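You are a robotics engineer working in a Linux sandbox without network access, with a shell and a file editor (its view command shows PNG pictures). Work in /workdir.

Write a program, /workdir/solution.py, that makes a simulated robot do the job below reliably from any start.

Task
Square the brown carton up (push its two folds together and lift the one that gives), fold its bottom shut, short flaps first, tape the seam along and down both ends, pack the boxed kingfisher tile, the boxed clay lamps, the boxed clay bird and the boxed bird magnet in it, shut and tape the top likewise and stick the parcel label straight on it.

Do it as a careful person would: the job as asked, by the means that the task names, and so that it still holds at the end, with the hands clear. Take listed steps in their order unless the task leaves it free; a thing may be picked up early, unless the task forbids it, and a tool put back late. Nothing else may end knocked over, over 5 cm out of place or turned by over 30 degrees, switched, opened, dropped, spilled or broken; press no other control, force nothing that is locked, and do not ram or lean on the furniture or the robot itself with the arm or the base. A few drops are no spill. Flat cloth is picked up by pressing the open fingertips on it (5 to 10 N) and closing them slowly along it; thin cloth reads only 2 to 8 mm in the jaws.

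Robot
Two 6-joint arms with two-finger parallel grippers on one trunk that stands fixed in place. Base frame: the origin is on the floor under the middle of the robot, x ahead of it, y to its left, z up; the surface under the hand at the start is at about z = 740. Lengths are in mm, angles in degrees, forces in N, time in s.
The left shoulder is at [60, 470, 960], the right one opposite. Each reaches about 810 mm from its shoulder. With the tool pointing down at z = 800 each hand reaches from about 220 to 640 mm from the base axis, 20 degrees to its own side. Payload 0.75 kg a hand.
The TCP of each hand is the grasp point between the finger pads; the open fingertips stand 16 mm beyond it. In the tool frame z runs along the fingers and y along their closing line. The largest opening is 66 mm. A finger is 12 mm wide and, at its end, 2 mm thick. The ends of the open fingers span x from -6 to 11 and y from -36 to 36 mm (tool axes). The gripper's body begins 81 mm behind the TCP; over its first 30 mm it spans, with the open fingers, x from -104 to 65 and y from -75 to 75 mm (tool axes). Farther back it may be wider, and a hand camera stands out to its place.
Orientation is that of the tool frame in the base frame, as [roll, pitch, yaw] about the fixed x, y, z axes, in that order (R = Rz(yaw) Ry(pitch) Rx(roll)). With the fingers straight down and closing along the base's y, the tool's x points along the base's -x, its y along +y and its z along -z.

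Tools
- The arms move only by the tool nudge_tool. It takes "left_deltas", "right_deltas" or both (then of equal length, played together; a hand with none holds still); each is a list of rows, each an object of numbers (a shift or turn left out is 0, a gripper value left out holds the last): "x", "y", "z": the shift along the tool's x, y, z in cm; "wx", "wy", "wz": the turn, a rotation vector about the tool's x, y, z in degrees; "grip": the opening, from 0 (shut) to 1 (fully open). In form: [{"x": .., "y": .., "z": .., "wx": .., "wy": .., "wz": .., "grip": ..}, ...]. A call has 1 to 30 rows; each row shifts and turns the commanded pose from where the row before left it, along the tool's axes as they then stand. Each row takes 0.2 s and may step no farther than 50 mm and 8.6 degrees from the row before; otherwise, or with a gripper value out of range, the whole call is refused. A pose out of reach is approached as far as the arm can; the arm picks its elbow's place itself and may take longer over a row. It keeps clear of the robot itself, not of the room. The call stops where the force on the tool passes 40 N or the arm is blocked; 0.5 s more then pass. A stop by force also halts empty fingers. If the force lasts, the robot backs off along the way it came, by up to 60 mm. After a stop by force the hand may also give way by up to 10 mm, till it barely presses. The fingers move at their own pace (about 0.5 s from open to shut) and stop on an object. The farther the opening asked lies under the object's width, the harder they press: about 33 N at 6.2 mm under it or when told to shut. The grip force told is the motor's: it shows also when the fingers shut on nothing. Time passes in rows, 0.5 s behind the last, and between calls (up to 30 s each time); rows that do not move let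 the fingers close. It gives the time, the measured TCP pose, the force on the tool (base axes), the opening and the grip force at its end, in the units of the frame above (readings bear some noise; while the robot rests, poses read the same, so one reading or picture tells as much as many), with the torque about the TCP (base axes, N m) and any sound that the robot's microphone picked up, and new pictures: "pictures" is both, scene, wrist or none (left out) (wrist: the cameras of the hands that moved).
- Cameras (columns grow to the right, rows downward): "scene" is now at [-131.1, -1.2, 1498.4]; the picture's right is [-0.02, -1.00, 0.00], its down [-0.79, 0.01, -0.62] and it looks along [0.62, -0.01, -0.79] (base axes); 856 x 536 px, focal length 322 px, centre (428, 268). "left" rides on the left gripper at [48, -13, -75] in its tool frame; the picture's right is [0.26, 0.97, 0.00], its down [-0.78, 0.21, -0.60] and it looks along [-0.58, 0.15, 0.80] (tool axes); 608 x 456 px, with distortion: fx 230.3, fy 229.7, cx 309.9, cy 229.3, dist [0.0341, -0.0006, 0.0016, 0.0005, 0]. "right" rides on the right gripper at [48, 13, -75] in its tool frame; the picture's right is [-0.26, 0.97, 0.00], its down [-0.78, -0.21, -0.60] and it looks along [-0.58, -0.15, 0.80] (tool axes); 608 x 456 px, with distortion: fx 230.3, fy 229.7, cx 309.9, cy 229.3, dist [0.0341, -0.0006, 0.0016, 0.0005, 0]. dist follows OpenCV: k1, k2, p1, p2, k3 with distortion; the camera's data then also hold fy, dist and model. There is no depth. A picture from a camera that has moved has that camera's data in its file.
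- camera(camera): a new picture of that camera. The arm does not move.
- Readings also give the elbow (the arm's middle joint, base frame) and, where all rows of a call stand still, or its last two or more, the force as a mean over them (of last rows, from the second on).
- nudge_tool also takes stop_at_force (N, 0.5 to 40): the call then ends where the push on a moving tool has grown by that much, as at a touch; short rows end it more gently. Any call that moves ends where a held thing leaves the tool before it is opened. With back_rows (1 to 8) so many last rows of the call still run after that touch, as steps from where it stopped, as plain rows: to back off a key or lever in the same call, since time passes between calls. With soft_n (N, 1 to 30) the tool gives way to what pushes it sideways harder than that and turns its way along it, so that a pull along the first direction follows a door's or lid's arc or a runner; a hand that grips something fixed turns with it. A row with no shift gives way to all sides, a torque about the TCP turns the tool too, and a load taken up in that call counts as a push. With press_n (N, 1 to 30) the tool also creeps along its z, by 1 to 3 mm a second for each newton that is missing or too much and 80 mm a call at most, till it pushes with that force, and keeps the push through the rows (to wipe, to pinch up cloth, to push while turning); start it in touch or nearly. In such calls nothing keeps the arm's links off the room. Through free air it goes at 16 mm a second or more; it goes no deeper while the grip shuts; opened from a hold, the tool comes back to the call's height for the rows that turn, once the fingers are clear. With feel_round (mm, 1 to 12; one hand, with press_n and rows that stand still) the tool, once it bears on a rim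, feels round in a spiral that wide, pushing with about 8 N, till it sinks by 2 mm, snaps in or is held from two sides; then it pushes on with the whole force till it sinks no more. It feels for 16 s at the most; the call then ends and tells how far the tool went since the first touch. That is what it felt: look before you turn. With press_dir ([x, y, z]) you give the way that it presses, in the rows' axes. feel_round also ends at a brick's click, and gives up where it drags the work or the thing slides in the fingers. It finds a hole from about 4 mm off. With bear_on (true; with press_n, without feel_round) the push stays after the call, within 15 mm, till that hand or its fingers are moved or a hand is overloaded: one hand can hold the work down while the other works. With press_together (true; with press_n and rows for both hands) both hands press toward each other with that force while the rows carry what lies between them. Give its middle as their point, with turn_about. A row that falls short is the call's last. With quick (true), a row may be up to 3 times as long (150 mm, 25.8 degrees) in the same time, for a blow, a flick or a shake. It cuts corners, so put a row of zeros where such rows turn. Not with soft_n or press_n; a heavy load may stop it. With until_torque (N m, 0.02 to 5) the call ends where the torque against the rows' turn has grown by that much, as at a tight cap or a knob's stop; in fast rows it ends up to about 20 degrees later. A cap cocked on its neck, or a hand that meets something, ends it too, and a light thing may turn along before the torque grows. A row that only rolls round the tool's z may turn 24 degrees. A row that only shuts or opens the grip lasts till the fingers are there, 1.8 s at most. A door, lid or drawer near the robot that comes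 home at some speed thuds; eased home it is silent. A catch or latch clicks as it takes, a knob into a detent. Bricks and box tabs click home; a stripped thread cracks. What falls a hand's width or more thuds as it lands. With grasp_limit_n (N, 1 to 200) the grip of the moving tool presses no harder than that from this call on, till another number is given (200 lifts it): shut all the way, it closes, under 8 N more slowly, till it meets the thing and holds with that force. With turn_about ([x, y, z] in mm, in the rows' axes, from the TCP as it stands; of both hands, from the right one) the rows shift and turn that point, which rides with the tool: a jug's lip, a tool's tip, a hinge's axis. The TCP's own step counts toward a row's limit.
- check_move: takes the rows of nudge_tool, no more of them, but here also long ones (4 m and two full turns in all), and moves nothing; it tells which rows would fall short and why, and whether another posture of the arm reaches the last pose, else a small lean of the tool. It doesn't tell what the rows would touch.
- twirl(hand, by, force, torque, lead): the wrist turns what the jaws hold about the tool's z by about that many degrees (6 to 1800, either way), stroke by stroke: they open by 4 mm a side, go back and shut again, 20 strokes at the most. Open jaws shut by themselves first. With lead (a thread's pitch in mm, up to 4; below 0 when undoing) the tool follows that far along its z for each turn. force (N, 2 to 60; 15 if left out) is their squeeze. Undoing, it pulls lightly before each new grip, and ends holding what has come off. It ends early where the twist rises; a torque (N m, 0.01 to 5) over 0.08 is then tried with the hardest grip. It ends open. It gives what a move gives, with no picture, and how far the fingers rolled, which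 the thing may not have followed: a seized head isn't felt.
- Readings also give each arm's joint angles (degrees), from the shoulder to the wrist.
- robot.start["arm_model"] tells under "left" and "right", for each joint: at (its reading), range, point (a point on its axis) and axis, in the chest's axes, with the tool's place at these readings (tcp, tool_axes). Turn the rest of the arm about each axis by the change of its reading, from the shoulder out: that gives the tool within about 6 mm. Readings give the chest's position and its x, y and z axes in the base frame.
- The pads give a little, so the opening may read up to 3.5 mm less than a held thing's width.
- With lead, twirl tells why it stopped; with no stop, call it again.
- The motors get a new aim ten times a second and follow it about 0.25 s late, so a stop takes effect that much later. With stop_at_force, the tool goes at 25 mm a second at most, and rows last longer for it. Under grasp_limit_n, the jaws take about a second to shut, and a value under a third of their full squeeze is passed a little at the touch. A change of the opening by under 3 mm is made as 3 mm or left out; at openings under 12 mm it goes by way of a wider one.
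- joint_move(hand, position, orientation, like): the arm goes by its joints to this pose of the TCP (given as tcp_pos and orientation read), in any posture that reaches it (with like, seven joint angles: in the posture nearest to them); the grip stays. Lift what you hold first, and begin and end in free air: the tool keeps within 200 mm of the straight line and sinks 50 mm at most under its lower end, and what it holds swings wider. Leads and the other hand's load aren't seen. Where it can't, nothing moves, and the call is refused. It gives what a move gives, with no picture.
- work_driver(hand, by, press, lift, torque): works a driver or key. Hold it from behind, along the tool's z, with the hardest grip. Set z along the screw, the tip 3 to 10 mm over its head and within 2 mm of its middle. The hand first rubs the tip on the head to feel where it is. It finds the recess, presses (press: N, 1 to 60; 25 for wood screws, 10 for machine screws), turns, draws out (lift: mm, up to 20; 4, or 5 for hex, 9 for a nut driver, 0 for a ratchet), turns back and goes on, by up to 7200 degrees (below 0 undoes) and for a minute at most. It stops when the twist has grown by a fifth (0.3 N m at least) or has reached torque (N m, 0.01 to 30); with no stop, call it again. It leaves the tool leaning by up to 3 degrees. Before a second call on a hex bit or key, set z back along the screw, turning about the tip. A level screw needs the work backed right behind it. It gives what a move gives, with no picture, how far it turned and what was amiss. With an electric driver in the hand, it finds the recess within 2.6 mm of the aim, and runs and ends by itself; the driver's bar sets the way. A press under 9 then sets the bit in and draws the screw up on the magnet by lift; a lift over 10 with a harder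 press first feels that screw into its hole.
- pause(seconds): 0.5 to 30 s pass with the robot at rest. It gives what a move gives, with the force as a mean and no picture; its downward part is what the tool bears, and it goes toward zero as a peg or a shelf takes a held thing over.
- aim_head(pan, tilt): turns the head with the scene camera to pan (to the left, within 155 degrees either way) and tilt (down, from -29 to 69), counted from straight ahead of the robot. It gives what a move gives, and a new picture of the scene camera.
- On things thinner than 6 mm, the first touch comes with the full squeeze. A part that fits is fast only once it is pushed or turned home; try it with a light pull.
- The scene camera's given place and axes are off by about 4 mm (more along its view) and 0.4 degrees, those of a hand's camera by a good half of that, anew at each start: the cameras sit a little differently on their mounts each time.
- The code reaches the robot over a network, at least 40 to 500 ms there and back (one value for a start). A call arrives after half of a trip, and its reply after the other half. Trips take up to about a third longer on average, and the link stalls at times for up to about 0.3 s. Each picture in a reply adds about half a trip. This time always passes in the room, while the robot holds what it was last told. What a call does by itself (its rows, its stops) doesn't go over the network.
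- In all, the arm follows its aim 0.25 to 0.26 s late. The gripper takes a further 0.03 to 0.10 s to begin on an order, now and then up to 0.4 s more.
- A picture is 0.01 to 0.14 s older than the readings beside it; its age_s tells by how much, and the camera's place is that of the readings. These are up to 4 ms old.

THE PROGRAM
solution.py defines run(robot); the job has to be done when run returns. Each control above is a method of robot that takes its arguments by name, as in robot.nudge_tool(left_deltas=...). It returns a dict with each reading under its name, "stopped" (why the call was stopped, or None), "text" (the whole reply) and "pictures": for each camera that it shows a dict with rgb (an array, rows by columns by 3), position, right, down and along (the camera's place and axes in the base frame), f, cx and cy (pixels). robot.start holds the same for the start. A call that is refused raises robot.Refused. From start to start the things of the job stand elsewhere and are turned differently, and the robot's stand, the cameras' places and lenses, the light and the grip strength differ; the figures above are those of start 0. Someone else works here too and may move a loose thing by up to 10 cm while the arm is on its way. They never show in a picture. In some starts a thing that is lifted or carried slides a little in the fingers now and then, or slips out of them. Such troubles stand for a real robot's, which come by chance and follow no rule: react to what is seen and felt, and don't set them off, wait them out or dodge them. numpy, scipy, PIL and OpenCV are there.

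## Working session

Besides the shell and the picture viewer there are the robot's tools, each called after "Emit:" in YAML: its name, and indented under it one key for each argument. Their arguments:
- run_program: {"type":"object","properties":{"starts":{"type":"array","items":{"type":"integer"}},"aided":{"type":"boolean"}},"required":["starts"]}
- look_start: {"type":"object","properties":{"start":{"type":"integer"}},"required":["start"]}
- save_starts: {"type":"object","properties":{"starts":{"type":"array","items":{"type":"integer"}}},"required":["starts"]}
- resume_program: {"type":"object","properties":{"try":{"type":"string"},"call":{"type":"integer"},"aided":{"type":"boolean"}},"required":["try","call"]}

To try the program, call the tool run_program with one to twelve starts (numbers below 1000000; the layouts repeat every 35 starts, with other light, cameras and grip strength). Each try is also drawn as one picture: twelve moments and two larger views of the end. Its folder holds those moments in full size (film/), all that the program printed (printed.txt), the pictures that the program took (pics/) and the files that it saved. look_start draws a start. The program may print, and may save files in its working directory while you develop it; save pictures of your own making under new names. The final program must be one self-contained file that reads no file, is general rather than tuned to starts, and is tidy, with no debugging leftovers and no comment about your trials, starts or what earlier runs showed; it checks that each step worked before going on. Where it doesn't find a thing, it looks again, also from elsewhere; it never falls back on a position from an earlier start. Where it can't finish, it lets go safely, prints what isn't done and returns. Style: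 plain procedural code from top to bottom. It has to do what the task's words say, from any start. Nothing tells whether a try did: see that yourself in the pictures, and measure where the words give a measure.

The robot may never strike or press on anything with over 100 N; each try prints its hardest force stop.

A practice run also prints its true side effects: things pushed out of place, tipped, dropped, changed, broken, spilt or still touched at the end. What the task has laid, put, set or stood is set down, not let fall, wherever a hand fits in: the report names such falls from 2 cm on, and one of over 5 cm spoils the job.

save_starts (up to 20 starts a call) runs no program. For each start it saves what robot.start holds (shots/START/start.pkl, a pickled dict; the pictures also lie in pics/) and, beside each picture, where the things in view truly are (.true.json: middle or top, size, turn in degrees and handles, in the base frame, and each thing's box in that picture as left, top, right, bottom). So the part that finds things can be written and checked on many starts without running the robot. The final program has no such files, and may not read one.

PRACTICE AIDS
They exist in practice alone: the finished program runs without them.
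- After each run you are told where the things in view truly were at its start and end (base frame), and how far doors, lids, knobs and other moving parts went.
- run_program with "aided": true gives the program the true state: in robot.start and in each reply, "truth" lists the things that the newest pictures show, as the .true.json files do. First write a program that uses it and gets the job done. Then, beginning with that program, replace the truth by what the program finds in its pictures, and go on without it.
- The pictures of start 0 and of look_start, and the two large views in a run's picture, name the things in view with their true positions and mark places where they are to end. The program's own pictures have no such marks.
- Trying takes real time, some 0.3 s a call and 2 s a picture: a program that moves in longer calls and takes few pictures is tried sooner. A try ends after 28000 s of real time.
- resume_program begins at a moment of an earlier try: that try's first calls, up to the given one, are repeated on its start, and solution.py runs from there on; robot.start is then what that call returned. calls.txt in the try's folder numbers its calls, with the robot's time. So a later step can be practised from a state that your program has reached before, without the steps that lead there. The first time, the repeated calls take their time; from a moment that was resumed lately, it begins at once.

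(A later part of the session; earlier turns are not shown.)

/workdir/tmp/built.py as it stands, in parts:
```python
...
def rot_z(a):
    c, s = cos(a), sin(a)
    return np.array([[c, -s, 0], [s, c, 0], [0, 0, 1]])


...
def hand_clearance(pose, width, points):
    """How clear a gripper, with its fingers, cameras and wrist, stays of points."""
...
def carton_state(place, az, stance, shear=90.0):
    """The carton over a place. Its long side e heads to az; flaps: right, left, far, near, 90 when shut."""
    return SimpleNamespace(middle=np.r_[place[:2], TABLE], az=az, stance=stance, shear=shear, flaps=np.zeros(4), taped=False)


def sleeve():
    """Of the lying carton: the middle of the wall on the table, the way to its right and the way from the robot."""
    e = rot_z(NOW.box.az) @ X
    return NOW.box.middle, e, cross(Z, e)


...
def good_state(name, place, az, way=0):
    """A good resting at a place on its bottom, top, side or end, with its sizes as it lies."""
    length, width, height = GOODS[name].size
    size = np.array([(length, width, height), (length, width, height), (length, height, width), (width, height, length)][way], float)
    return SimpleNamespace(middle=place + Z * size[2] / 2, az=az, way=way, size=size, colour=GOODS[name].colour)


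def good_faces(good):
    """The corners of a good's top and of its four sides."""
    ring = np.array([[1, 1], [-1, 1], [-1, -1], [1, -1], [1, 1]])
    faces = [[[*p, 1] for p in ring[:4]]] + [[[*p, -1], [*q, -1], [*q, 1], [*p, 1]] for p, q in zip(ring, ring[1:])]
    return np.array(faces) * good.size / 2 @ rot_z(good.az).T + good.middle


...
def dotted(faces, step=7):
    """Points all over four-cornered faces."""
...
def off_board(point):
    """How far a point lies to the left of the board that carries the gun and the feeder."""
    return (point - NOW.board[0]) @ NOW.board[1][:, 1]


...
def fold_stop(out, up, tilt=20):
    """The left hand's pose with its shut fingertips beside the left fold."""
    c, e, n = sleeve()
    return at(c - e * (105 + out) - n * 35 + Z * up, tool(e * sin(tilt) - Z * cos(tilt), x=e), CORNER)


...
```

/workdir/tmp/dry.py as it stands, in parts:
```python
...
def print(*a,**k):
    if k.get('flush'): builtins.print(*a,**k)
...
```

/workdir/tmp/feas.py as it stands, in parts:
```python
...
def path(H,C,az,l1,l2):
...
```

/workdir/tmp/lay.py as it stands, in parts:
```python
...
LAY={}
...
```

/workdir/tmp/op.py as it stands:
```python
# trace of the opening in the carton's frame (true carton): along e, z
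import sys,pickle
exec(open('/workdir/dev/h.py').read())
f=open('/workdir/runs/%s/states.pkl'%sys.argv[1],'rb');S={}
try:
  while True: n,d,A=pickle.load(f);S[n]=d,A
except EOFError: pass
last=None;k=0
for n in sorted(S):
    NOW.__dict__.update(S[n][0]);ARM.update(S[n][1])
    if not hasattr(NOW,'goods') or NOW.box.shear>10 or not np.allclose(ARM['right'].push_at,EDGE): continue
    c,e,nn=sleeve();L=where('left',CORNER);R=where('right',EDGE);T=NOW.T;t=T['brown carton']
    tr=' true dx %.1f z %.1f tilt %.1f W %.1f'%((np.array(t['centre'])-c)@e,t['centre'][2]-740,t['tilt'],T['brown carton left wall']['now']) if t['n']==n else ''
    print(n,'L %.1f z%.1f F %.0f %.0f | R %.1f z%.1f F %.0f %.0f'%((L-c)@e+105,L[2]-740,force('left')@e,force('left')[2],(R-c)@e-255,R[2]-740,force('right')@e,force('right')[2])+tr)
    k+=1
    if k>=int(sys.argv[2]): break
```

View /workdir/runs/087_start161/film.png

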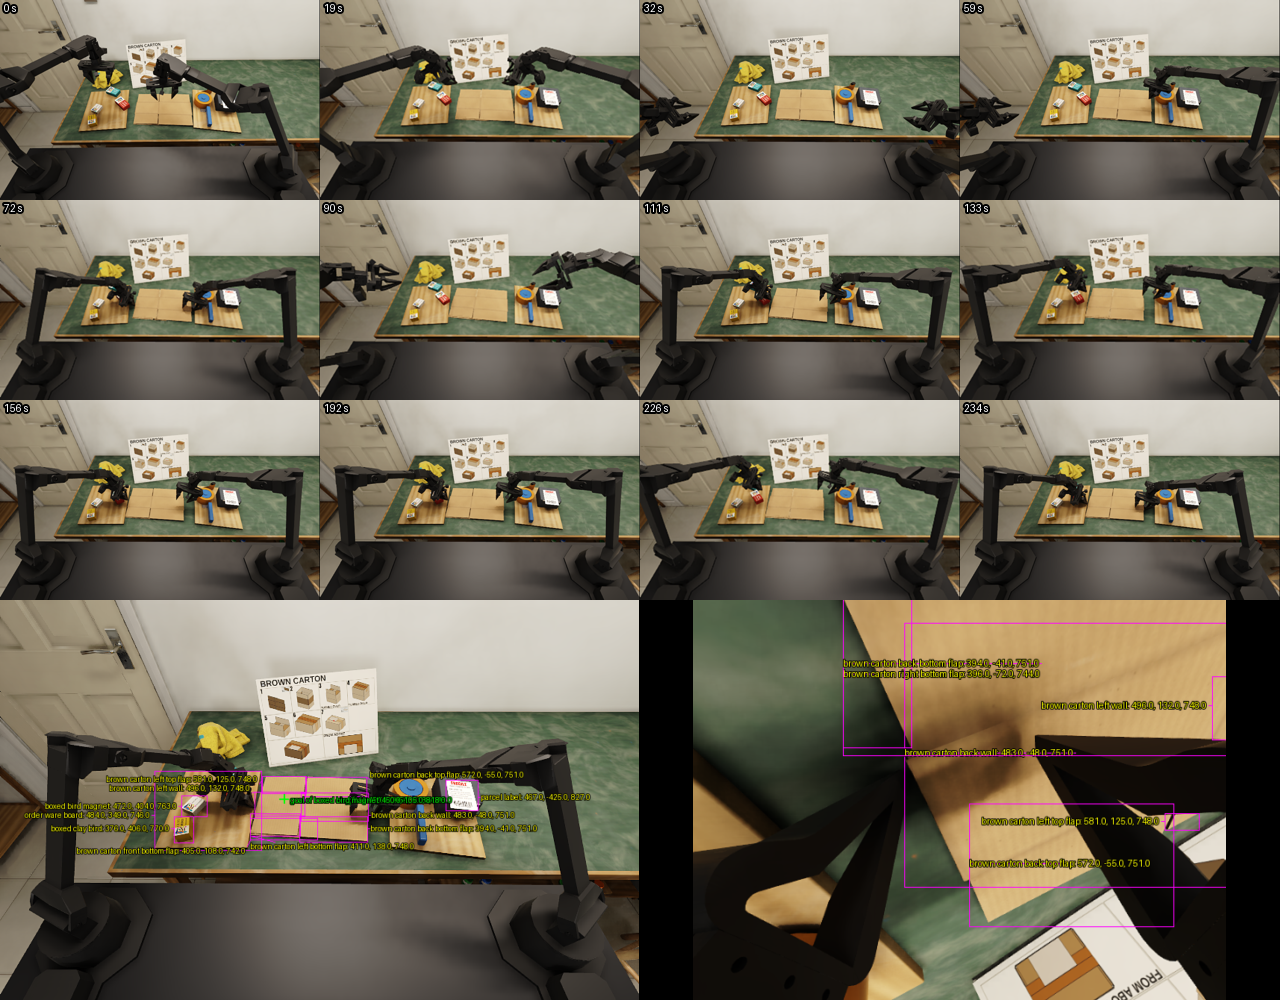

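```bash
cd /workdir && for s in 161 94 164; do echo "== $s"; python tmp/op.py 087_start$s 34; done; grep -E "find_flat" runs/087_start161/log.txt | cut -c1-170
```

```text
== 161
47 L -6.0 z17.7 F -1 1 | R 5.9 z17.2 F -1 2 true dx 3.8 z 2.0 tilt 0.0 W 2.0
48 L 0.6 z7.5 F -2 13 | R 4.7 z1.3 F 10 18 true dx 3.8 z 2.0 tilt 0.0 W 2.0
49 L -2.3 z7.8 F 2 -3 | R 7.4 z11.7 F -3 -3 true dx 4.8 z 2.0 tilt 0.0 W 2.0
50 L 1.1 z7.3 F -4 5 | R 7.7 z11.8 F -3 -3 true dx 6.8 z 2.0 tilt 0.0 W 2.0
51 L -1.8 z7.3 F -3 5 | R 5.2 z11.9 F -2 -3 true dx 3.7 z 2.0 tilt 0.0 W 2.0
52 L -0.6 z7.0 F -6 6 | R -0.1 z9.4 F 8 5 true dx 4.7 z 2.0 tilt 0.0 W 2.0
53 L -0.5 z6.8 F -10 11 | R -0.3 z9.5 F 13 6 true dx 4.7 z 2.0 tilt 0.0 W 2.0
54 L 0.1 z7.1 F -21 12 | R -0.4 z9.3 F 23 6 true dx 4.7 z 2.0 tilt 0.0 W 2.0
55 L 0.8 z7.4 F -23 12 | R -0.6 z9.3 F 27 6 true dx 4.7 z 2.0 tilt 0.0 W 2.0
56 L 6.0 z10.0 F -23 12 | R -2.2 z9.5 F 28 7 true dx 2.7 z 2.0 tilt 0.0 W 2.0
57 L 6.1 z10.1 F -23 12 | R -2.4 z9.5 F 30 7 true dx 2.7 z 2.0 tilt 0.0 W 2.0
58 L -14.1 z123.1 F 0 -3 | R -29.4 z13.9 F 3 2 true dx -22.5 z 2.0 tilt 0.0 W 2.0
59 L -13.9 z124.1 F 1 -2 | R 13.2 z124.1 F -0 -3 true dx -22.5 z 2.0 tilt 0.0 W 2.0
60 L -168.8 z345.4 F -1 1 | R 61.9 z313.8 F -2 1 true dx -22.5 z 2.0 tilt 0.0 W 2.0
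61 L -168.8 z345.4 F -0 2 | R 61.9 z313.8 F -2 2 true dx -22.5 z 2.0 tilt 0.0 W 2.0
62 L -168.8 z345.4 F -0 2 | R 61.9 z313.8 F -2 2 true dx -22.5 z 2.0 tilt 0.0 W 2.0
63 L -168.8 z345.4 F -0 2 | R 61.9 z313.8 F -2 2 true dx -22.5 z 2.0 tilt 0.0 W 2.0
64 L -8.2 z147.7 F -2 -0 | R 8.8 z148.1 F 3 -0 true dx 3.9 z 2.0 tilt 0.0 W 2.0
65 L 10.0 z59.9 F 0 2 | R 5.7 z73.1 F -0 2 true dx 3.9 z 2.0 tilt 0.0 W 2.0
66 L 10.0 z59.9 F -0 2 | R 5.7 z73.1 F -1 3 true dx 3.9 z 2.0 tilt 0.0 W 2.0
67 L 10.0 z59.9 F -0 2 | R 5.7 z73.1 F -1 3 true dx 3.9 z 2.0 tilt 0.0 W 2.0
68 L 10.0 z59.9 F -0 2 | R 5.7 z73.1 F -1 3 true dx 3.9 z 2.0 tilt 0.0 W 2.0
69 L -6.6 z18.4 F -2 2 | R 6.1 z15.8 F -0 1 true dx 3.4 z 2.0 tilt 0.0 W 2.0
70 L 0.1 z8.4 F -0 14 | R 5.9 z1.2 F 10 18 true dx 3.4 z 2.0 tilt 0.0 W 2.0
71 L -1.4 z9.7 F 4 -2 | R 6.8 z10.0 F -3 -3 true dx 3.4 z 2.0 tilt 0.0 W 2.0
72 L 0.2 z8.0 F -2 3 | R 7.1 z10.2 F -4 -3 true dx 3.4 z 2.0 tilt 0.0 W 2.0
73 L -2.1 z8.1 F -0 1 | R 5.0 z10.3 F -3 -3 true dx 1.2 z 2.0 tilt 0.0 W 2.0
74 L -0.1 z7.9 F -5 4 | R -1.7 z7.4 F 5 2 true dx 2.2 z 2.0 tilt 0.0 W 2.0
75 L -0.0 z7.9 F -10 7 | R -2.1 z7.5 F 11 3 true dx 2.2 z 2.0 tilt 0.0 W 2.0
76 L 0.8 z8.2 F -17 10 | R -2.4 z7.6 F 19 3 true dx 2.1 z 2.0 tilt 0.0 W 2.0
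77 L 2.1 z8.8 F -20 10 | R -2.6 z7.4 F 25 4 true dx 2.1 z 2.0 tilt 0.0 W 2.0
78 L 8.1 z11.0 F -19 13 | R -3.8 z7.6 F 25 4 true dx 1.1 z 2.0 tilt 0.0 W 2.0
79 L 28.8 z13.1 F -5 7 | R -19.3 z9.8 F 11 0 true dx -15.9 z 2.0 tilt 0.0 W 2.0
80 L -13.8 z125.7 F 1 -2 | R -25.6 z11.5 F 5 0 true dx -22.8 z 3.0 tilt 0.0 W 2.0
== 94
61 L -5.6 z17.6 F -1 1 | R 7.2 z17.6 F -1 3 true dx -0.2 z 2.0 tilt 0.0 W 2.0
62 L -0.7 z5.9 F -3 17 | R 6.0 z0.2 F 11 17 true dx 0.7 z 2.0 tilt 0.0 W 2.0
63 L -2.3 z6.3 F 2 -3 | R 7.7 z9.5 F -4 -4 true dx 0.7 z 2.0 tilt 0.0 W 2.0
64 L 0.7 z5.8 F -3 5 | R 8.1 z9.6 F -4 -3 true dx 1.6 z 2.0 tilt 0.0 W 2.0
65 L -1.8 z5.8 F -3 6 | R 5.6 z9.9 F -3 -4 true dx -0.1 z 2.0 tilt 0.0 W 2.0
66 L -0.3 z5.9 F -7 7 | R 1.0 z8.4 F 9 4 true dx 1.0 z 2.0 tilt 0.0 W 2.0
67 L -0.5 z5.9 F -12 9 | R 0.6 z8.4 F 16 7 true dx 0.9 z 2.0 tilt 0.0 W 2.0
68 L -0.5 z5.8 F -21 11 | R 0.5 z8.4 F 24 7 true dx 0.9 z 2.0 tilt 0.0 W 2.0
69 L -0.5 z5.9 F -26 13 | R 0.2 z8.3 F 31 8 true dx 0.9 z 2.0 tilt 0.0 W 2.0
70 L -0.2 z5.9 F -25 13 | R 0.6 z12.8 F 22 -3 true dx 1.0 z 3.0 tilt 1.0 W 2.0
71 L 0.3 z6.0 F -24 13 | R 0.5 z19.6 F 20 -3 true dx 1.0 z 5.0 tilt 2.0 W 2.0
72 L 0.6 z6.2 F -20 10 | R 0.1 z24.9 F 18 -4 true dx 1.0 z 7.0 tilt 3.0 W 2.1
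73 L 0.7 z6.4 F -19 10 | R -0.6 z35.8 F 9 -2 true dx 1.0 z 10.0 tilt 4.0 W 2.1
74 L 0.3 z6.3 F -16 14 | R -2.9 z54.6 F 12 -0 true dx -0.1 z 15.0 tilt 7.0 W 2.1
75 L 0.7 z6.4 F -10 11 | R -0.9 z40.4 F 14 1 true dx 0.9 z 11.0 tilt 5.0 W 2.1
76 L 1.0 z6.4 F -8 10 | R 0.7 z21.2 F 12 1 true dx 0.9 z 5.0 tilt 2.0 W 2.1
77 L 1.3 z6.3 F -8 12 | R 1.5 z6.7 F 6 4 true dx 0.9 z 2.0 tilt 0.0 W 2.0
78 L 1.4 z6.3 F -8 12 | R 1.5 z6.4 F 6 4 true dx 0.9 z 2.0 tilt 0.0 W 2.0
79 L -13.2 z120.6 F 0 -3 | R -1.0 z6.3 F 0 2 true dx -1.2 z 2.0 tilt 0.0 W 2.0
80 L -12.8 z121.9 F 0 -3 | R 14.8 z122.7 F -0 -3 true dx -1.2 z 2.0 tilt 0.0 W 2.0
81 L -165.9 z345.4 F -1 1 | R 62.6 z314.1 F -3 1 true dx -1.2 z 2.0 tilt 0.0 W 2.0
82 L -165.9 z345.4 F -1 1 | R 62.6 z314.1 F -4 1 true dx -1.2 z 2.0 tilt 0.0 W 2.0
83 L -165.9 z345.4 F -1 1 | R 62.6 z314.1 F -4 1 true dx -1.2 z 2.0 tilt 0.0 W 2.0
84 L -165.9 z345.4 F -1 1 | R 62.6 z314.1 F -4 1 true dx -1.2 z 2.0 tilt 0.0 W 2.0
85 L -7.7 z147.8 F -1 0 | R 8.7 z149.3 F 4 -0 true dx 0.1 z 2.0 tilt 0.0 W 2.0
86 L 10.9 z58.3 F 0 2 | R 6.0 z73.9 F -1 2 true dx 0.1 z 2.0 tilt 0.0 W 2.0
87 L 10.9 z58.3 F 0 2 | R 6.0 z73.9 F -1 1 true dx 0.1 z 2.0 tilt 0.0 W 2.0
88 L 10.9 z58.3 F 0 2 | R 6.0 z73.9 F -1 1 true dx 0.1 z 2.0 tilt 0.0 W 2.0
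89 L 10.9 z58.3 F 0 2 | R 6.0 z73.9 F -1 1 true dx 0.1 z 2.0 tilt 0.0 W 2.0
90 L -6.0 z16.6 F -2 1 | R 7.7 z17.2 F -1 1 true dx 0.1 z 2.0 tilt 0.0 W 2.0
91 L -1.7 z2.3 F -4 15 | R 6.1 z0.2 F 11 16 true dx 1.2 z 2.0 tilt 0.0 W 2.0
92 L -2.1 z2.4 F 1 -1 | R 8.0 z10.6 F -4 -3 true dx 1.2 z 2.0 tilt 0.0 W 2.0
93 L 0.3 z2.5 F -5 9 | R 8.7 z10.6 F -4 -3 true dx 2.3 z 2.0 tilt 0.0 W 2.0
94 L -2.0 z2.5 F -4 13 | R 6.8 z10.7 F -4 -3 true dx 0.1 z 2.0 tilt 0.0 W 2.0
== 164
61 L -5.8 z18.1 F -2 1 | R 6.3 z16.5 F -1 1 true dx 1.3 z 2.0 tilt 0.0 W 2.0
62 L -1.0 z5.5 F -2 16 | R 5.8 z0.4 F 12 18 true dx 1.3 z 2.0 tilt 0.0 W 2.0
63 L -3.0 z6.4 F 2 -2 | R 8.3 z9.9 F -3 -4 true dx 1.3 z 2.0 tilt 0.0 W 2.0
64 L -1.3 z5.9 F -5 8 | R 8.7 z10.1 F -3 -3 true dx 1.3 z 2.0 tilt 0.0 W 2.0
65 L -2.0 z5.9 F -2 4 | R 7.0 z10.4 F 2 -1 true dx 0.6 z 2.0 tilt 0.0 W 2.0
66 L -2.0 z5.9 F -4 6 | R 0.4 z8.5 F 8 4 true dx 0.6 z 2.0 tilt 0.0 W 2.0
67 L -2.1 z5.8 F -10 9 | R 0.2 z8.5 F 13 4 true dx 0.6 z 2.0 tilt 0.0 W 2.0
68 L -2.2 z5.8 F -18 9 | R -0.2 z8.6 F 25 7 true dx 0.5 z 2.0 tilt 0.0 W 2.0
69 L -1.7 z6.2 F -20 9 | R -0.4 z8.7 F 30 8 true dx 0.5 z 2.0 tilt 0.0 W 2.0
70 L -1.7 z6.3 F -24 10 | R -0.8 z8.7 F 35 10 true dx 0.5 z 2.0 tilt 0.0 W 2.0
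71 L -1.6 z6.4 F -24 11 | R -0.8 z14.0 F 26 -2 true dx 0.5 z 3.0 tilt 1.0 W 2.0
72 L -1.6 z6.5 F -21 10 | R -1.4 z21.8 F 23 -3 true dx 0.5 z 6.0 tilt 2.0 W 2.0
73 L -0.8 z7.0 F -18 9 | R -1.4 z25.2 F 20 -3 true dx -0.4 z 7.0 tilt 3.0 W 2.1
74 L -0.6 z7.1 F -17 9 | R -2.5 z35.7 F 9 -2 true dx -0.4 z 10.0 tilt 4.0 W 2.1
75 L -1.1 z7.1 F -12 11 | R -4.7 z53.0 F 11 -0 true dx -1.5 z 15.0 tilt 7.0 W 2.1
76 L -0.9 z7.1 F -7 10 | R -3.5 z41.8 F 11 1 true dx -0.5 z 11.0 tilt 5.0 W 2.1
77 L -0.6 z7.1 F -5 8 | R -1.7 z22.3 F 10 1 true dx -0.5 z 6.0 tilt 2.0 W 2.1
78 L -0.4 z6.9 F -6 8 | R -0.4 z7.3 F 3 4 true dx -0.5 z 2.0 tilt 0.0 W 2.0
79 L -0.4 z6.9 F -5 8 | R -0.3 z7.0 F 2 2 true dx -0.5 z 2.0 tilt 0.0 W 2.0
80 L -14.3 z121.7 F 0 -3 | R -0.9 z6.9 F 0 1 true dx -0.5 z 2.0 tilt 0.0 W 2.0
81 L -14.1 z122.9 F 0 -2 | R 14.9 z123.2 F 0 -3 true dx -0.5 z 2.0 tilt 0.0 W 2.0
82 L -164.9 z347.6 F -2 0 | R 63.7 z314.1 F -3 1 true dx -0.5 z 2.0 tilt 0.0 W 2.0
83 L -164.9 z347.6 F -1 1 | R 63.7 z314.1 F -3 1 true dx -0.5 z 2.0 tilt 0.0 W 2.0
84 L -164.9 z347.6 F -1 1 | R 63.7 z314.1 F -3 1 true dx -0.5 z 2.0 tilt 0.0 W 2.0
85 L -164.9 z347.6 F -1 1 | R 63.7 z314.1 F -3 1 true dx -0.5 z 2.0 tilt 0.0 W 2.0
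86 L -8.2 z147.7 F -1 -0 | R 9.9 z148.5 F 4 0 true dx 1.3 z 2.0 tilt 0.0 W 2.0
87 L 10.1 z59.9 F 0 1 | R 6.2 z74.5 F -1 2 true dx 1.3 z 2.0 tilt 0.0 W 2.0
88 L 10.1 z59.9 F -1 1 | R 6.2 z74.5 F -0 2 true dx 1.3 z 2.0 tilt 0.0 W 2.0
89 L 10.1 z59.9 F -1 1 | R 6.2 z74.5 F -0 2 true dx 1.3 z 2.0 tilt 0.0 W 2.0
90 L 10.1 z59.9 F -1 1 | R 6.2 z74.5 F -0 2 true dx 1.3 z 2.0 tilt 0.0 W 2.0
91 L -6.1 z19.1 F -1 2 | R 7.1 z17.6 F -1 2 true dx 1.7 z 2.0 tilt 0.0 W 2.0
92 L -1.5 z3.5 F 1 9 | R 7.1 z0.3 F 15 18 true dx 2.8 z 2.0 tilt 0.0 W 2.0
93 L -3.5 z3.8 F 1 -3 | R 7.7 z11.2 F -3 -4 true dx 2.8 z 2.0 tilt 0.0 W 2.0
94 L -0.3 z3.0 F -3 6 | R 7.9 z11.3 F -3 -3 true dx 2.9 z 2.0 tilt 0.0 W 2.0
 33 find_flat sleeve sh2 w 0.70 (0.45) at [476  48] -91 moved [1 1] 1 carton err [-7.5  5.2] 1.7 tilt 0 stale
 41 find_flat sleeve sh2 w 0.68 (0.44) at [479  60] -93 moved [ 4 -3] -1 carton err [-4.2 17.3] -0.2 tilt 0 stale
 46 find_flat sleeve sh2 w 0.66 (0.42) at [481  59] -94 moved [ 2 -1] -1 carton err [-6.7  4.3] 1.2 tilt 0
 68 find_flat sleeve sh2 w 0.66 (0.42) at [486  82] -95 moved [1 0] -0 carton err [-6.8  4.1] 0.6 tilt 0
 90 find_flat sleeve sh2 w 0.68 (0.44) at [486 105] -93 moved [1 0] 0 carton err [-7.3  3.9] 0.8 tilt 0
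104 find_flat sleeve sh2 w 0.68 (0.44) at [486 105] -93 moved [2 0] -0 carton err [-7.1  3.6] 0.6 tilt 0
118 find_flat sleeve sh2 w 0.68 (0.44) at [486 106] -93 moved [0 0] 0 carton err [-7.9  4.1] 0.8 tilt 0
```

```bash
cd /workdir && cat dev/pic.py; ls runs/087_start161/ | head -60; cat tmp/lay.py
```

```text
# usage: pic.py run n:cam[:crop] ...   -> tmp/a.png (dumped views nearest to call n)
import sys,glob,cv2,numpy as np
run=sys.argv[1];ims=[]
for a in sys.argv[2:]:
    if ':' not in a: run=a;continue
    n,cam,*c=a.split(':');F=glob.glob('/workdir/runs/%s/v*_%s.png'%(run,{'s':'scene','l':'left','r':'right'}[cam]))
    f=min(F,key=lambda f:abs(int(f.split('/v')[-1].split('_')[0])-int(n)));im=cv2.imread(f)
    if cam=='s':
        x0,y0,w=map(int,c[0].split(',')) if c else (210,100,440);im=im[y0:y0+w*3//4,x0:x0+w]
    im=cv2.resize(im,(440,330),interpolation=cv2.INTER_AREA if im.shape[1]>440 else cv2.INTER_CUBIC);cv2.putText(im,f.split('/')[-1][1:4],(4,18),0,.6,(255,0,255),2);ims.append(im)
k=min(3,len(ims));ims+=[0*ims[0]]*(-len(ims)%k)
cv2.imwrite('/workdir/tmp/a.png',np.vstack([np.hstack(ims[i:i+k]) for i in range(0,len(ims),k)]))
calls.txt
film
film.png
log.txt
looks.pkl
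pics
printed.txt
solution.py
states.pkl
v028_0_left.png
v028_10_left.png
v028_11_right.png
v028_12_left.png
v028_13_right.png
v028_14_left.png
v028_15_right.png
v028_16_scene.png
v028_1_right.png
v028_2_left.png
v028_3_right.png
v028_4_left.png
v028_5_right.png
v028_6_left.png
v028_7_right.png
v028_8_left.png
v028_9_right.png
v033_0_scene.png
v033_1_left.png
v033_2_right.png
v041_0_scene.png
v041_1_left.png
v041_2_right.png
v046_0_scene.png
v046_1_left.png
v046_2_right.png
v063_0_scene.png
v063_1_left.png
v063_2_right.png
v068_0_scene.png
v068_1_left.png
v068_2_right.png
v085_0_scene.png
v085_1_left.png
v085_2_right.png
v090_0_scene.png
v090_1_left.png
v090_2_right.png
v099_0_scene.png
v099_1_left.png
v099_2_right.png
v104_0_scene.png
v104_1_left.png
v104_2_right.png
v113_0_scene.png
v113_1_left.png
v113_2_right.png
v118_0_scene.png
v118_1_left.png
v118_2_right.png
import json,numpy as np
LAY={}
for s in range(35):
    T={}
    for c in('scene','left','right'):
        try:
            for t in json.load(open(f'/workdir/shots/{s}/pics/000_{c}.true.json'))['things']: T.setdefault(t['name'],t)
        except FileNotFoundError: pass
    LAY[s]=T
if __name__=='__main__':
  for s,T in LAY.items():
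    f=lambda n:('%4d %4d %4d'%(*T[n]['centre'][:2],T[n]['yaw'])) if n in T else '   -    -    -'
    print('%2d'%s,'carton',f('brown carton'),'| gun',f('blue tape gun'),'| label',f('parcel label'),'| board',f('order ware board'),[n for n in T if 'carton' not in n and 'boxed' not in n and n not in('blue tape gun','parcel label','order ware board')])
```

```bash
cd /workdir && for s in 115 145 152 166 170; do echo "== $s"; python tmp/op.py 087_start$s 3; done; for s in 100 128 131 140 144 153; do echo "== $s"; python tmp/op.py 086_start$s 3 | tail -2; done; cat > tmp/gaps.py <<'EOF'
import sys;sys.path.insert(0,'/workdir/tmp')
from lay import LAY
exec(open('/workdir/dev/h.py').read())
for s,T in LAY.items():
    if 'brown carton' not in T: continue
    t=T['brown carton'];NOW.box=carton_state(t['centre'],t['yaw'],'sleeve',2);c,e,n=sleeve()
    b=T['order ware board'];eb=rot_z(b['yaw'])@X
    gl=((c-e*105-n*35)-np.array(b['centre']))@eb-135
    l=T['parcel label'];NOW.board=np.array(l['centre'])+rot_z(l['yaw']+90)@Y*201,rot_z(l['yaw']+90)
    gr=off_board(c+e*255-n*35)
    G=np.vstack([dotted(good_faces(good_state(k,np.r_[T['boxed '+k]['centre'][:2],BOARD],T['boxed '+k]['yaw']))) for k in GOODS])
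    print(s,'left gap %.0f right %.0f sum %.0f  clear %.0f'%(gl,gr,gl+gr,hand_clearance(fold_stop(6,4),0,G)),'board-c',(np.array(b['centre'])-c)[:2],b['yaw'],t['yaw'])
EOF
python tmp/gaps.py
```

```text
== 115
60 L -5.3 z19.2 F -0 0 | R 7.2 z17.0 F 1 2 true dx -0.9 z 2.0 tilt 0.0 W 2.0
61 L -2.8 z3.1 F 2 11 | R 7.0 z-0.3 F 13 12 true dx 0.2 z 2.0 tilt 0.0 W 2.0
62 L -4.2 z3.4 F 1 -2 | R 7.4 z8.8 F -5 -4 true dx 0.2 z 2.0 tilt 0.0 W 2.0
== 145
34 L -5.2 z19.0 F -2 1 | R 8.1 z15.3 F -2 1 true dx 0.6 z 2.0 tilt 0.0 W 2.0
35 L -2.1 z3.3 F -0 4 | R 7.7 z-0.1 F 10 20 true dx 0.6 z 2.0 tilt 0.0 W 2.0
36 L -3.2 z4.8 F 2 -3 | R 9.1 z11.1 F -3 -2 true dx 0.6 z 2.0 tilt 0.0 W 2.0
== 152
35 L -4.7 z17.4 F 3 -3 | R 6.3 z18.5 F -0 2 true dx 3.6 z 2.0 tilt 0.0 W 2.0
36 L -6.5 z-0.2 F -6 10 | R 5.3 z-2.1 F 3 8 true dx 3.6 z 2.0 tilt 0.0 W 2.0
37 L -6.5 z0.2 F 1 -2 | R 7.9 z8.6 F -2 -3 true dx 3.6 z 2.0 tilt 0.0 W 2.0
== 166
47 L -3.5 z20.1 F -0 2 | R 6.0 z17.6 F -1 1 true dx 0.2 z 2.0 tilt 0.0 W 2.0
48 L -4.4 z5.8 F -3 17 | R 7.1 z2.0 F 10 11 true dx 0.2 z 2.0 tilt 0.0 W 2.0
49 L -4.1 z6.4 F 2 2 | R 9.1 z11.5 F -3 -3 true dx 0.2 z 2.0 tilt 0.0 W 2.0
== 170
34 L -5.0 z18.4 F 1 1 | R 6.1 z18.2 F -1 2 true dx 0.8 z 2.0 tilt 0.0 W 2.0
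35 L -6.0 z2.5 F -4 17 | R 7.0 z-0.5 F 9 9 true dx 0.8 z 2.0 tilt 0.0 W 2.0
36 L -5.9 z3.0 F -1 -2 | R 7.6 z8.9 F -6 -3 true dx 0.8 z 2.0 tilt 0.0 W 2.0
== 100
35 L -6.4 z3.2 F -4 17 | R 6.3 z0.5 F 13 12 true dx 2.5 z 2.0 tilt 0.0 W 2.0
36 L -6.1 z3.7 F -0 -3 | R 8.0 z8.9 F -5 -3 true dx 2.5 z 2.0 tilt 0.0 W 2.0
== 128
35 L -5.8 z2.5 F -4 11 | R 5.2 z0.2 F 10 16 true dx 2.7 z 2.0 tilt 0.0 W 2.0
36 L -5.9 z2.5 F 1 -2 | R 7.8 z10.8 F -3 -3 true dx 2.7 z 2.0 tilt 0.0 W 2.0
== 131
48 L -6.1 z6.2 F -5 22 | R 5.7 z1.6 F 13 14 true dx 1.5 z 2.0 tilt 0.0 W 2.0
49 L -6.0 z7.0 F 1 -0 | R 7.0 z11.4 F -5 -3 true dx 1.5 z 2.0 tilt 0.0 W 2.0
== 140
48 L -5.6 z5.1 F -8 16 | R 6.4 z1.9 F 9 18 true dx 1.3 z 2.0 tilt 0.0 W 2.0
49 L -5.6 z5.7 F 2 -2 | R 9.4 z12.1 F -3 -3 true dx 1.3 z 2.0 tilt 0.0 W 2.0
== 144
61 L -5.5 z1.6 F -6 10 | R 6.6 z-0.2 F 10 19 true dx -0.7 z 2.0 tilt 0.0 W 2.0
62 L -5.9 z2.3 F 2 -2 | R 7.7 z9.7 F -2 -3 true dx -0.7 z 2.0 tilt 0.0 W 2.0
== 153
48 L -6.8 z0.4 F -5 10 | R 6.1 z-1.4 F 9 14 true dx 3.9 z 2.0 tilt 0.0 W 2.0
49 L -7.2 z0.8 F 1 -2 | R 8.3 z6.9 F -2 -4 true dx 3.9 z 2.0 tilt 0.0 W 2.0
0 left gap 39 right 42 sum 82  clear 30 board-c [ 21. 270.] -93.0 -82.0
1 left gap 34 right 30 sum 63  clear 34 board-c [  4. 274.] -88.0 -88.0
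2 left gap 49 right 14 sum 64  clear 20 board-c [ -1. 281.] -95.0 -83.0
3 left gap 40 right 14 sum 54  clear 9 board-c [  2. 279.] -89.0 -88.0
4 left gap 51 right 25 sum 75  clear 4 board-c [ 30. 290.] -86.0 -81.0
5 left gap 21 right 22 sum 43  clear -6 board-c [ -6. 265.] -90.0 -100.0
6 left gap 61 right 18 sum 79  clear 6 board-c [ 15. 304.] -95.0 -101.0
7 left gap 42 right 36 sum 78  clear 37 board-c [  3. 288.] -87.0 -104.0
8 left gap 47 right 32 sum 79  clear 19 board-c [  3. 280.] -89.0 -80.0
9 left gap 24 right 22 sum 46  clear 12 board-c [-11. 264.] -89.0 -90.0
10 left gap 32 right 17 sum 49  clear -6 board-c [ 10. 266.] -93.0 -85.0
12 left gap 39 right 39 sum 77  clear 17 board-c [-13. 278.] -90.0 -89.0
13 left gap 54 right 14 sum 69  clear -1 board-c [  2. 298.] -86.0 -91.0
14 left gap 45 right 14 sum 59  clear 34 board-c [-10. 280.] -93.0 -85.0
15 left gap 37 right 21 sum 59  clear 34 board-c [ 34. 276.] -88.0 -84.0
16 left gap 49 right 5 sum 54  clear 39 board-c [ 16. 290.] -92.0 -94.0
17 left gap 30 right 26 sum 56  clear 5 board-c [ -2. 270.] -91.0 -91.0Traceback (most recent call last):
  File "/workdir/tmp/gaps.py", line 7, in <module>
    b=T['order ware board'];eb=rot_z(b['yaw'])@X
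      ~^^^^^^^^^^^^^^^^^^^^
KeyError: 'order ware board'
```

```bash
cd /workdir && python dev/pic.py 087_start161 46:l 68:l 90:l 46:s:230,150,300 68:s:230,150,300 90:s:230,150,300; sed -n '/^ *29[0-9]/,/^ *365/p' runs/087_start115/log.txt | cut -c1-170
```

```text
293 find_carton bottom up sh90 w 0.60 (0.38) at [364 193] -91 moved [ 2 -2] -1 carton err [ 2.2 -6.6] -1.1 tilt 90
302 find_carton on its side sh90 w 0.56 (0.37) at [375 196] -86 moved [8 0] 4 carton err [-1.8 -5.1] 0.3 tilt 180
302 clasp push 6.2 drift 0.0
306 find_carton on its side sh90 w 0.55 (0.35) at [376 200] -85 moved [1 4] 1 carton err [-0.8 -1.6] 1.4 tilt 180
312 find_carton on its side sh90 w 0.53 (0.35) at [376 197] -85 moved [ 0 -2] -1 carton err [-0.2 -4.1] 0.7 tilt 180
321 find_carton upright sh90 w 0.39 (0.21) at [342 197] -93 moved [-13   1] -3 carton err [56.8 -2.1] -2.7 tilt 180
321 clasp push 5.6 drift 0.0
337 find_carton upright sh90 w 0.31 (0.09) at [345 193] -90 moved [-10  -4] 0 carton err [60.2 -6.6] 0.0 tilt 180
337 MISHAP a thing was not found
345 find_carton_anew on its side sh90 w 0.60 (0.40) at [363 199] -91 moved [9 2] -1 carton err [ 1.9 -0.9] -0.5 tilt 180
350 find_carton on its side sh90 w 0.51 (0.34) at [365 197] -90 moved [ 2 -2] 0 carton err [ 3.9 -2.4] -0.2 tilt 180
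359 find_carton upright sh90 w 0.59 (0.38) at [337 191] -88 moved [-18  -5] 2 carton err [ 0.2 -5.1] 1.7 tilt 90
359 clasp push 5.5 drift 5.0
363 find_carton upright sh90 w 0.60 (0.38) at [338 192] -88 moved [1 1] 0 carton err [ 1.2 -4.1] 2.1 tilt 90
363 == CK roll t 713.6
367 find_carton upright sh90 w 0.60 (0.38) at [336 192] -88 moved [-2  0] -1 carton err [-0.8 -4.6] 1.5 tilt 90
376 find_carton upright sh90 w 0.64 (0.42) at [357  55] -90 moved [2 0] 0 carton err [-1.3 -3.5] 1.4 tilt 90
376 clasp push 2.6 drift -0.5
380 find_carton upright sh90 w 0.64 (0.42) at [355  55] -90 moved [-2  0] -0 carton err [-2.8 -3.5] 1.0 tilt 90
385 find_carton upright sh90 w 0.58 (0.36) at [355  54] -91 moved [ 0 -1] -1 carton err [-3.3 -4.5] 0.3 tilt 90
393 find_carton upright sh90 w 0.64 (0.41) at [355  49] -91 moved [ 0 -5] -0 carton err [-1.8 -3.8] 1.0 tilt 90
393    flaps [-39.  -40.5   0.    0. ] lT=-41 lW=88 rB=90 rT=-39
398 find_carton upright sh90 w 0.61 (0.39) at [357  49] -92 moved [0 0] -1 carton err [ 0.2 -3.8] 0.4 tilt 90
406 find_carton upright sh90 w 0.71 (0.48) at [358  50] -93 moved [1 0] -2 carton err [-0.9 -3.7] -0.3 tilt 90
406    flaps [-39.  -40.5 -55.5 -54. ] bB=90 bT=-56 fB=90 fT=-56 lT=-41 lW=88 rT=-39
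406 == CK splay t 782.1
406 take kingfisher tile clear 4
411 find_good   w 0.74 (0.60) at [534 574] -143 moved [2 1] 0 r tile err [ 0.6 -0.9] -0.1 tilt 0
423 find_carton upright sh90 w 0.67 (0.47) at [359  50] -93 moved [0 0] 0 carton err [-0.4 -3.2] 0.1 tilt 90
423 held kingfisher tile w 0.71 slid [-1.5 -0.   2.5] [-0.   0.7 -0. ] g 53.6
433 find_packed   w 0.80 (0.67) at [360 110] -4 moved [-2  0] -1 r tile err [-0.6 -0.5] 0.3 tilt 0
433 == CK pack0 t 824.7
433 take clay lamps clear 4
438 find_good   w 0.66 (0.51) at [416 385] -7 moved [ 7 41] -9  lamps err [ 0.4 -1. ] 0.3 tilt 0
438 take clay lamps clear 4
442 find_good   w 0.74 (0.58) at [416 386] -7 moved [0 0] 0  lamps err [ 0.4 -0.5] 0.3 tilt 0
455 find_carton upright sh90 w 0.59 (0.42) at [359  50] -93 moved [0 0] 0 carton err [-0.4 -3.7] 0.1 tilt 90
455 held clay lamps w 0.75 slid [0.5 0.  2.5] [0. 0. 0.] g 49.0
465 find_packed   w 0.81 (0.64) at [356 -11] -4 moved [0 0] -1  lamps err [-1.8 -0.6] 0.3 tilt 0
465 == CK pack1 t 874.4
465 take clay bird clear 4
469 find_good   w 0.58 (0.51) at [409 545] -27 moved [0 0] -2 y bird err [ 0.2 -0.5] -0.8 tilt 0
480 find_carton upright sh90 w 0.67 (0.48) at [359  50] -93 moved [0 0] -0 carton err [ 0.1 -3.7] -0.3 tilt 90
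480 held clay bird w 0.54 slid [-1.   0.   3.5] [-0.   0.8  0.7] g 40.8
490 find_packed   w 0.89 (0.72) at [322  52] -3 moved [-2  0] 0 y bird err [-1.   0.4] -0.3 tilt 0
490 == CK pack2 t 913.3
490 take bird magnet clear 4
495 find_good   w 0.53 (0.41) at [547 421] 92 moved [1 0] 0 magnet err [ 0.4 -1.2] -0.4 tilt 0
508 find_carton upright sh90 w 0.65 (0.47) at [359  50] -93 moved [0 0] 0 carton err [-0.4 -3.2] 0.1 tilt 90
508 held bird magnet w 0.53 slid [-3.  -0.   2.5] [-0.   0.9 -0. ] g 44.8
518 find_packed   w 0.77 (0.64) at [392  50] -4 moved [-2  2] -1 magnet err [-0.9 -0.3] 0.0 tilt 0
518 == CK pack3 t 955.6
522 find_carton upright sh90 w 0.68 (0.49) at [358  51] -92 moved [0 0] 0 carton err [-0.9 -3.7] 0.6 tilt 90
530 find_carton upright sh90 w 0.67 (0.47) at [359  50] -92 moved [0 0] 0 carton err [-0.4 -4.2] 0.6 tilt 90
530    flaps [ 87.   88.5 -55.5 -54. ] bT=-56 fT=-56 lB=90 lT=88 lW=88 rT=87
534 find_carton upright sh90 w 0.72 (0.50) at [358  51] -93 moved [-1  0] -1 carton err [-0.9 -3.7] -0.1 tilt 90
543 find_carton upright sh90 w 0.67 (0.48) at [357  51] -90 moved [-1  0] 3 carton err [-0.8 -5. ] 0.9 tilt 90
543    flaps [87.  88.5 49.5 52.5] bT=49 fT=49 lB=90 lT=89 lW=88 rB=90 rT=89
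543 == CK foldT t 1013.8
548 find_carton upright sh90 w 0.62 (0.45) at [357  50] -90 moved [ 0 -1] -0 carton err [-0.8 -6. ] 0.6 tilt 90
557 find_carton upright sh90 w 0.63 (0.42) at [343  66] -32 moved [ 3 -2] -0 carton err [ 2.8 -3.4] 0.3 tilt 90
557 clasp push 2.8 drift 3.3
561 find_carton upright sh90 w 0.56 (0.38) at [342  65] -32 moved [-1 -2] 0 carton err [ 1.8 -4.9] 0.5 tilt 90
566 find_carton upright sh90 w 0.59 (0.39) at [342  66] -32 moved [0 2] -1 carton err [ 1.8 -3.4] -0.4 tilt 90
574 find_gun   w 0.74 (0.52) at [ 414 -135] 6 moved [-2  0] 2 pe gun err [-2.8  0.4] 1.3 tilt 0
591 held gun w 0.61 pitch -5.1 true -4.5 grip [-37.  -16.   -3.7] g 21.8
595 held gun w 0.49 pitch -5.4 true -4.7 grip [-35.  -18.1  -1.6] g 21.8
595 watch_taping upright sh90 w 0.64 (0.42) at [346  64] -33 moved [ 4 -2] -1 carton err [ 6.3 -4.4] -1.2 tilt 90
595 leans -50 -54 -58
610 held gun w 0.56 pitch -3.0 true -2.2 grip [-38.  -17.8  -1.1] g 22.6
610 watch_taping upright sh90 w 0.65 (0.42) at [346  65] -33 moved [ 4 -2] -0 carton err [ 6.3 -3.9] -0.9 tilt 90
619 held gun w 0.51 pitch -1.4 true -2.0 grip [-39.6 -17.6  -2.5] g 21.8
619 watch_taping upright sh90 w 0.54 (0.37) at [340  69] -31 moved [-2  2] 2 carton err [-0.2  0.1] 1.1 tilt 90
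625 held gun w 0.75 pitch -1.5 true -2.2 grip [-39.5 -15.5  -1.3] g 21.8
625 watch_taping upright sh90 w 0.64 (0.41) at [346  64] -34 moved [ 4 -2] -1 carton err [ 5.9 -5.1] -0.6 tilt 90
625 leans 61 59 57
651 held gun w 0.62 pitch 46.1 true 47.5 grip [-53.9 -19.4 -10.5] g 21.8
658 find_carton upright sh90 w 0.61 (0.40) at [342  67] -32 moved [0 0] 0 carton err [ 1.3 -0.9] -0.4 tilt 90
663 find_carton upright sh90 w 0.58 (0.38) at [342  67] -32 moved [0 0] 1 carton err [ 1.3 -0.9] 0.3 tilt 90
672 find_carton upright sh90 w 0.60 (0.40) at [357  55] -91 moved [2 0] -1 carton err [ 1.2 -2.8] 1.3 tilt 90
672 clasp push 2.6 drift -0.5
676 find_carton upright sh90 w 0.60 (0.41) at [356  54] -91 moved [-1 -2] -0 carton err [ 0.2 -4.3] 0.9 tilt 90
680 tape [100. 100. 100.]
680 == CK tapeT t 1245.7
686 find_label   w 0.78 (0.55) at [ 428 -269] 4 moved [2 0] 0  label err [ 1.5 -1.8] 0.6 tilt 0
699 find_carton upright sh90 w 0.50 (0.33) at [356  56] -90 moved [0 1] 1 carton err [ 0.2 -2.3] 1.7 tilt 90
701 held label w 0.62 twist -2.8 aside -0.4 err (array([ -1.2, -10. ,  12.8]), -1.0, 43) box az -90.3
720 == CK label t 1313.9
726 label on top w 0.87 [  2.5 -29.8   0. ] -2.320335473262645
726 == CK check t 1321.6
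```

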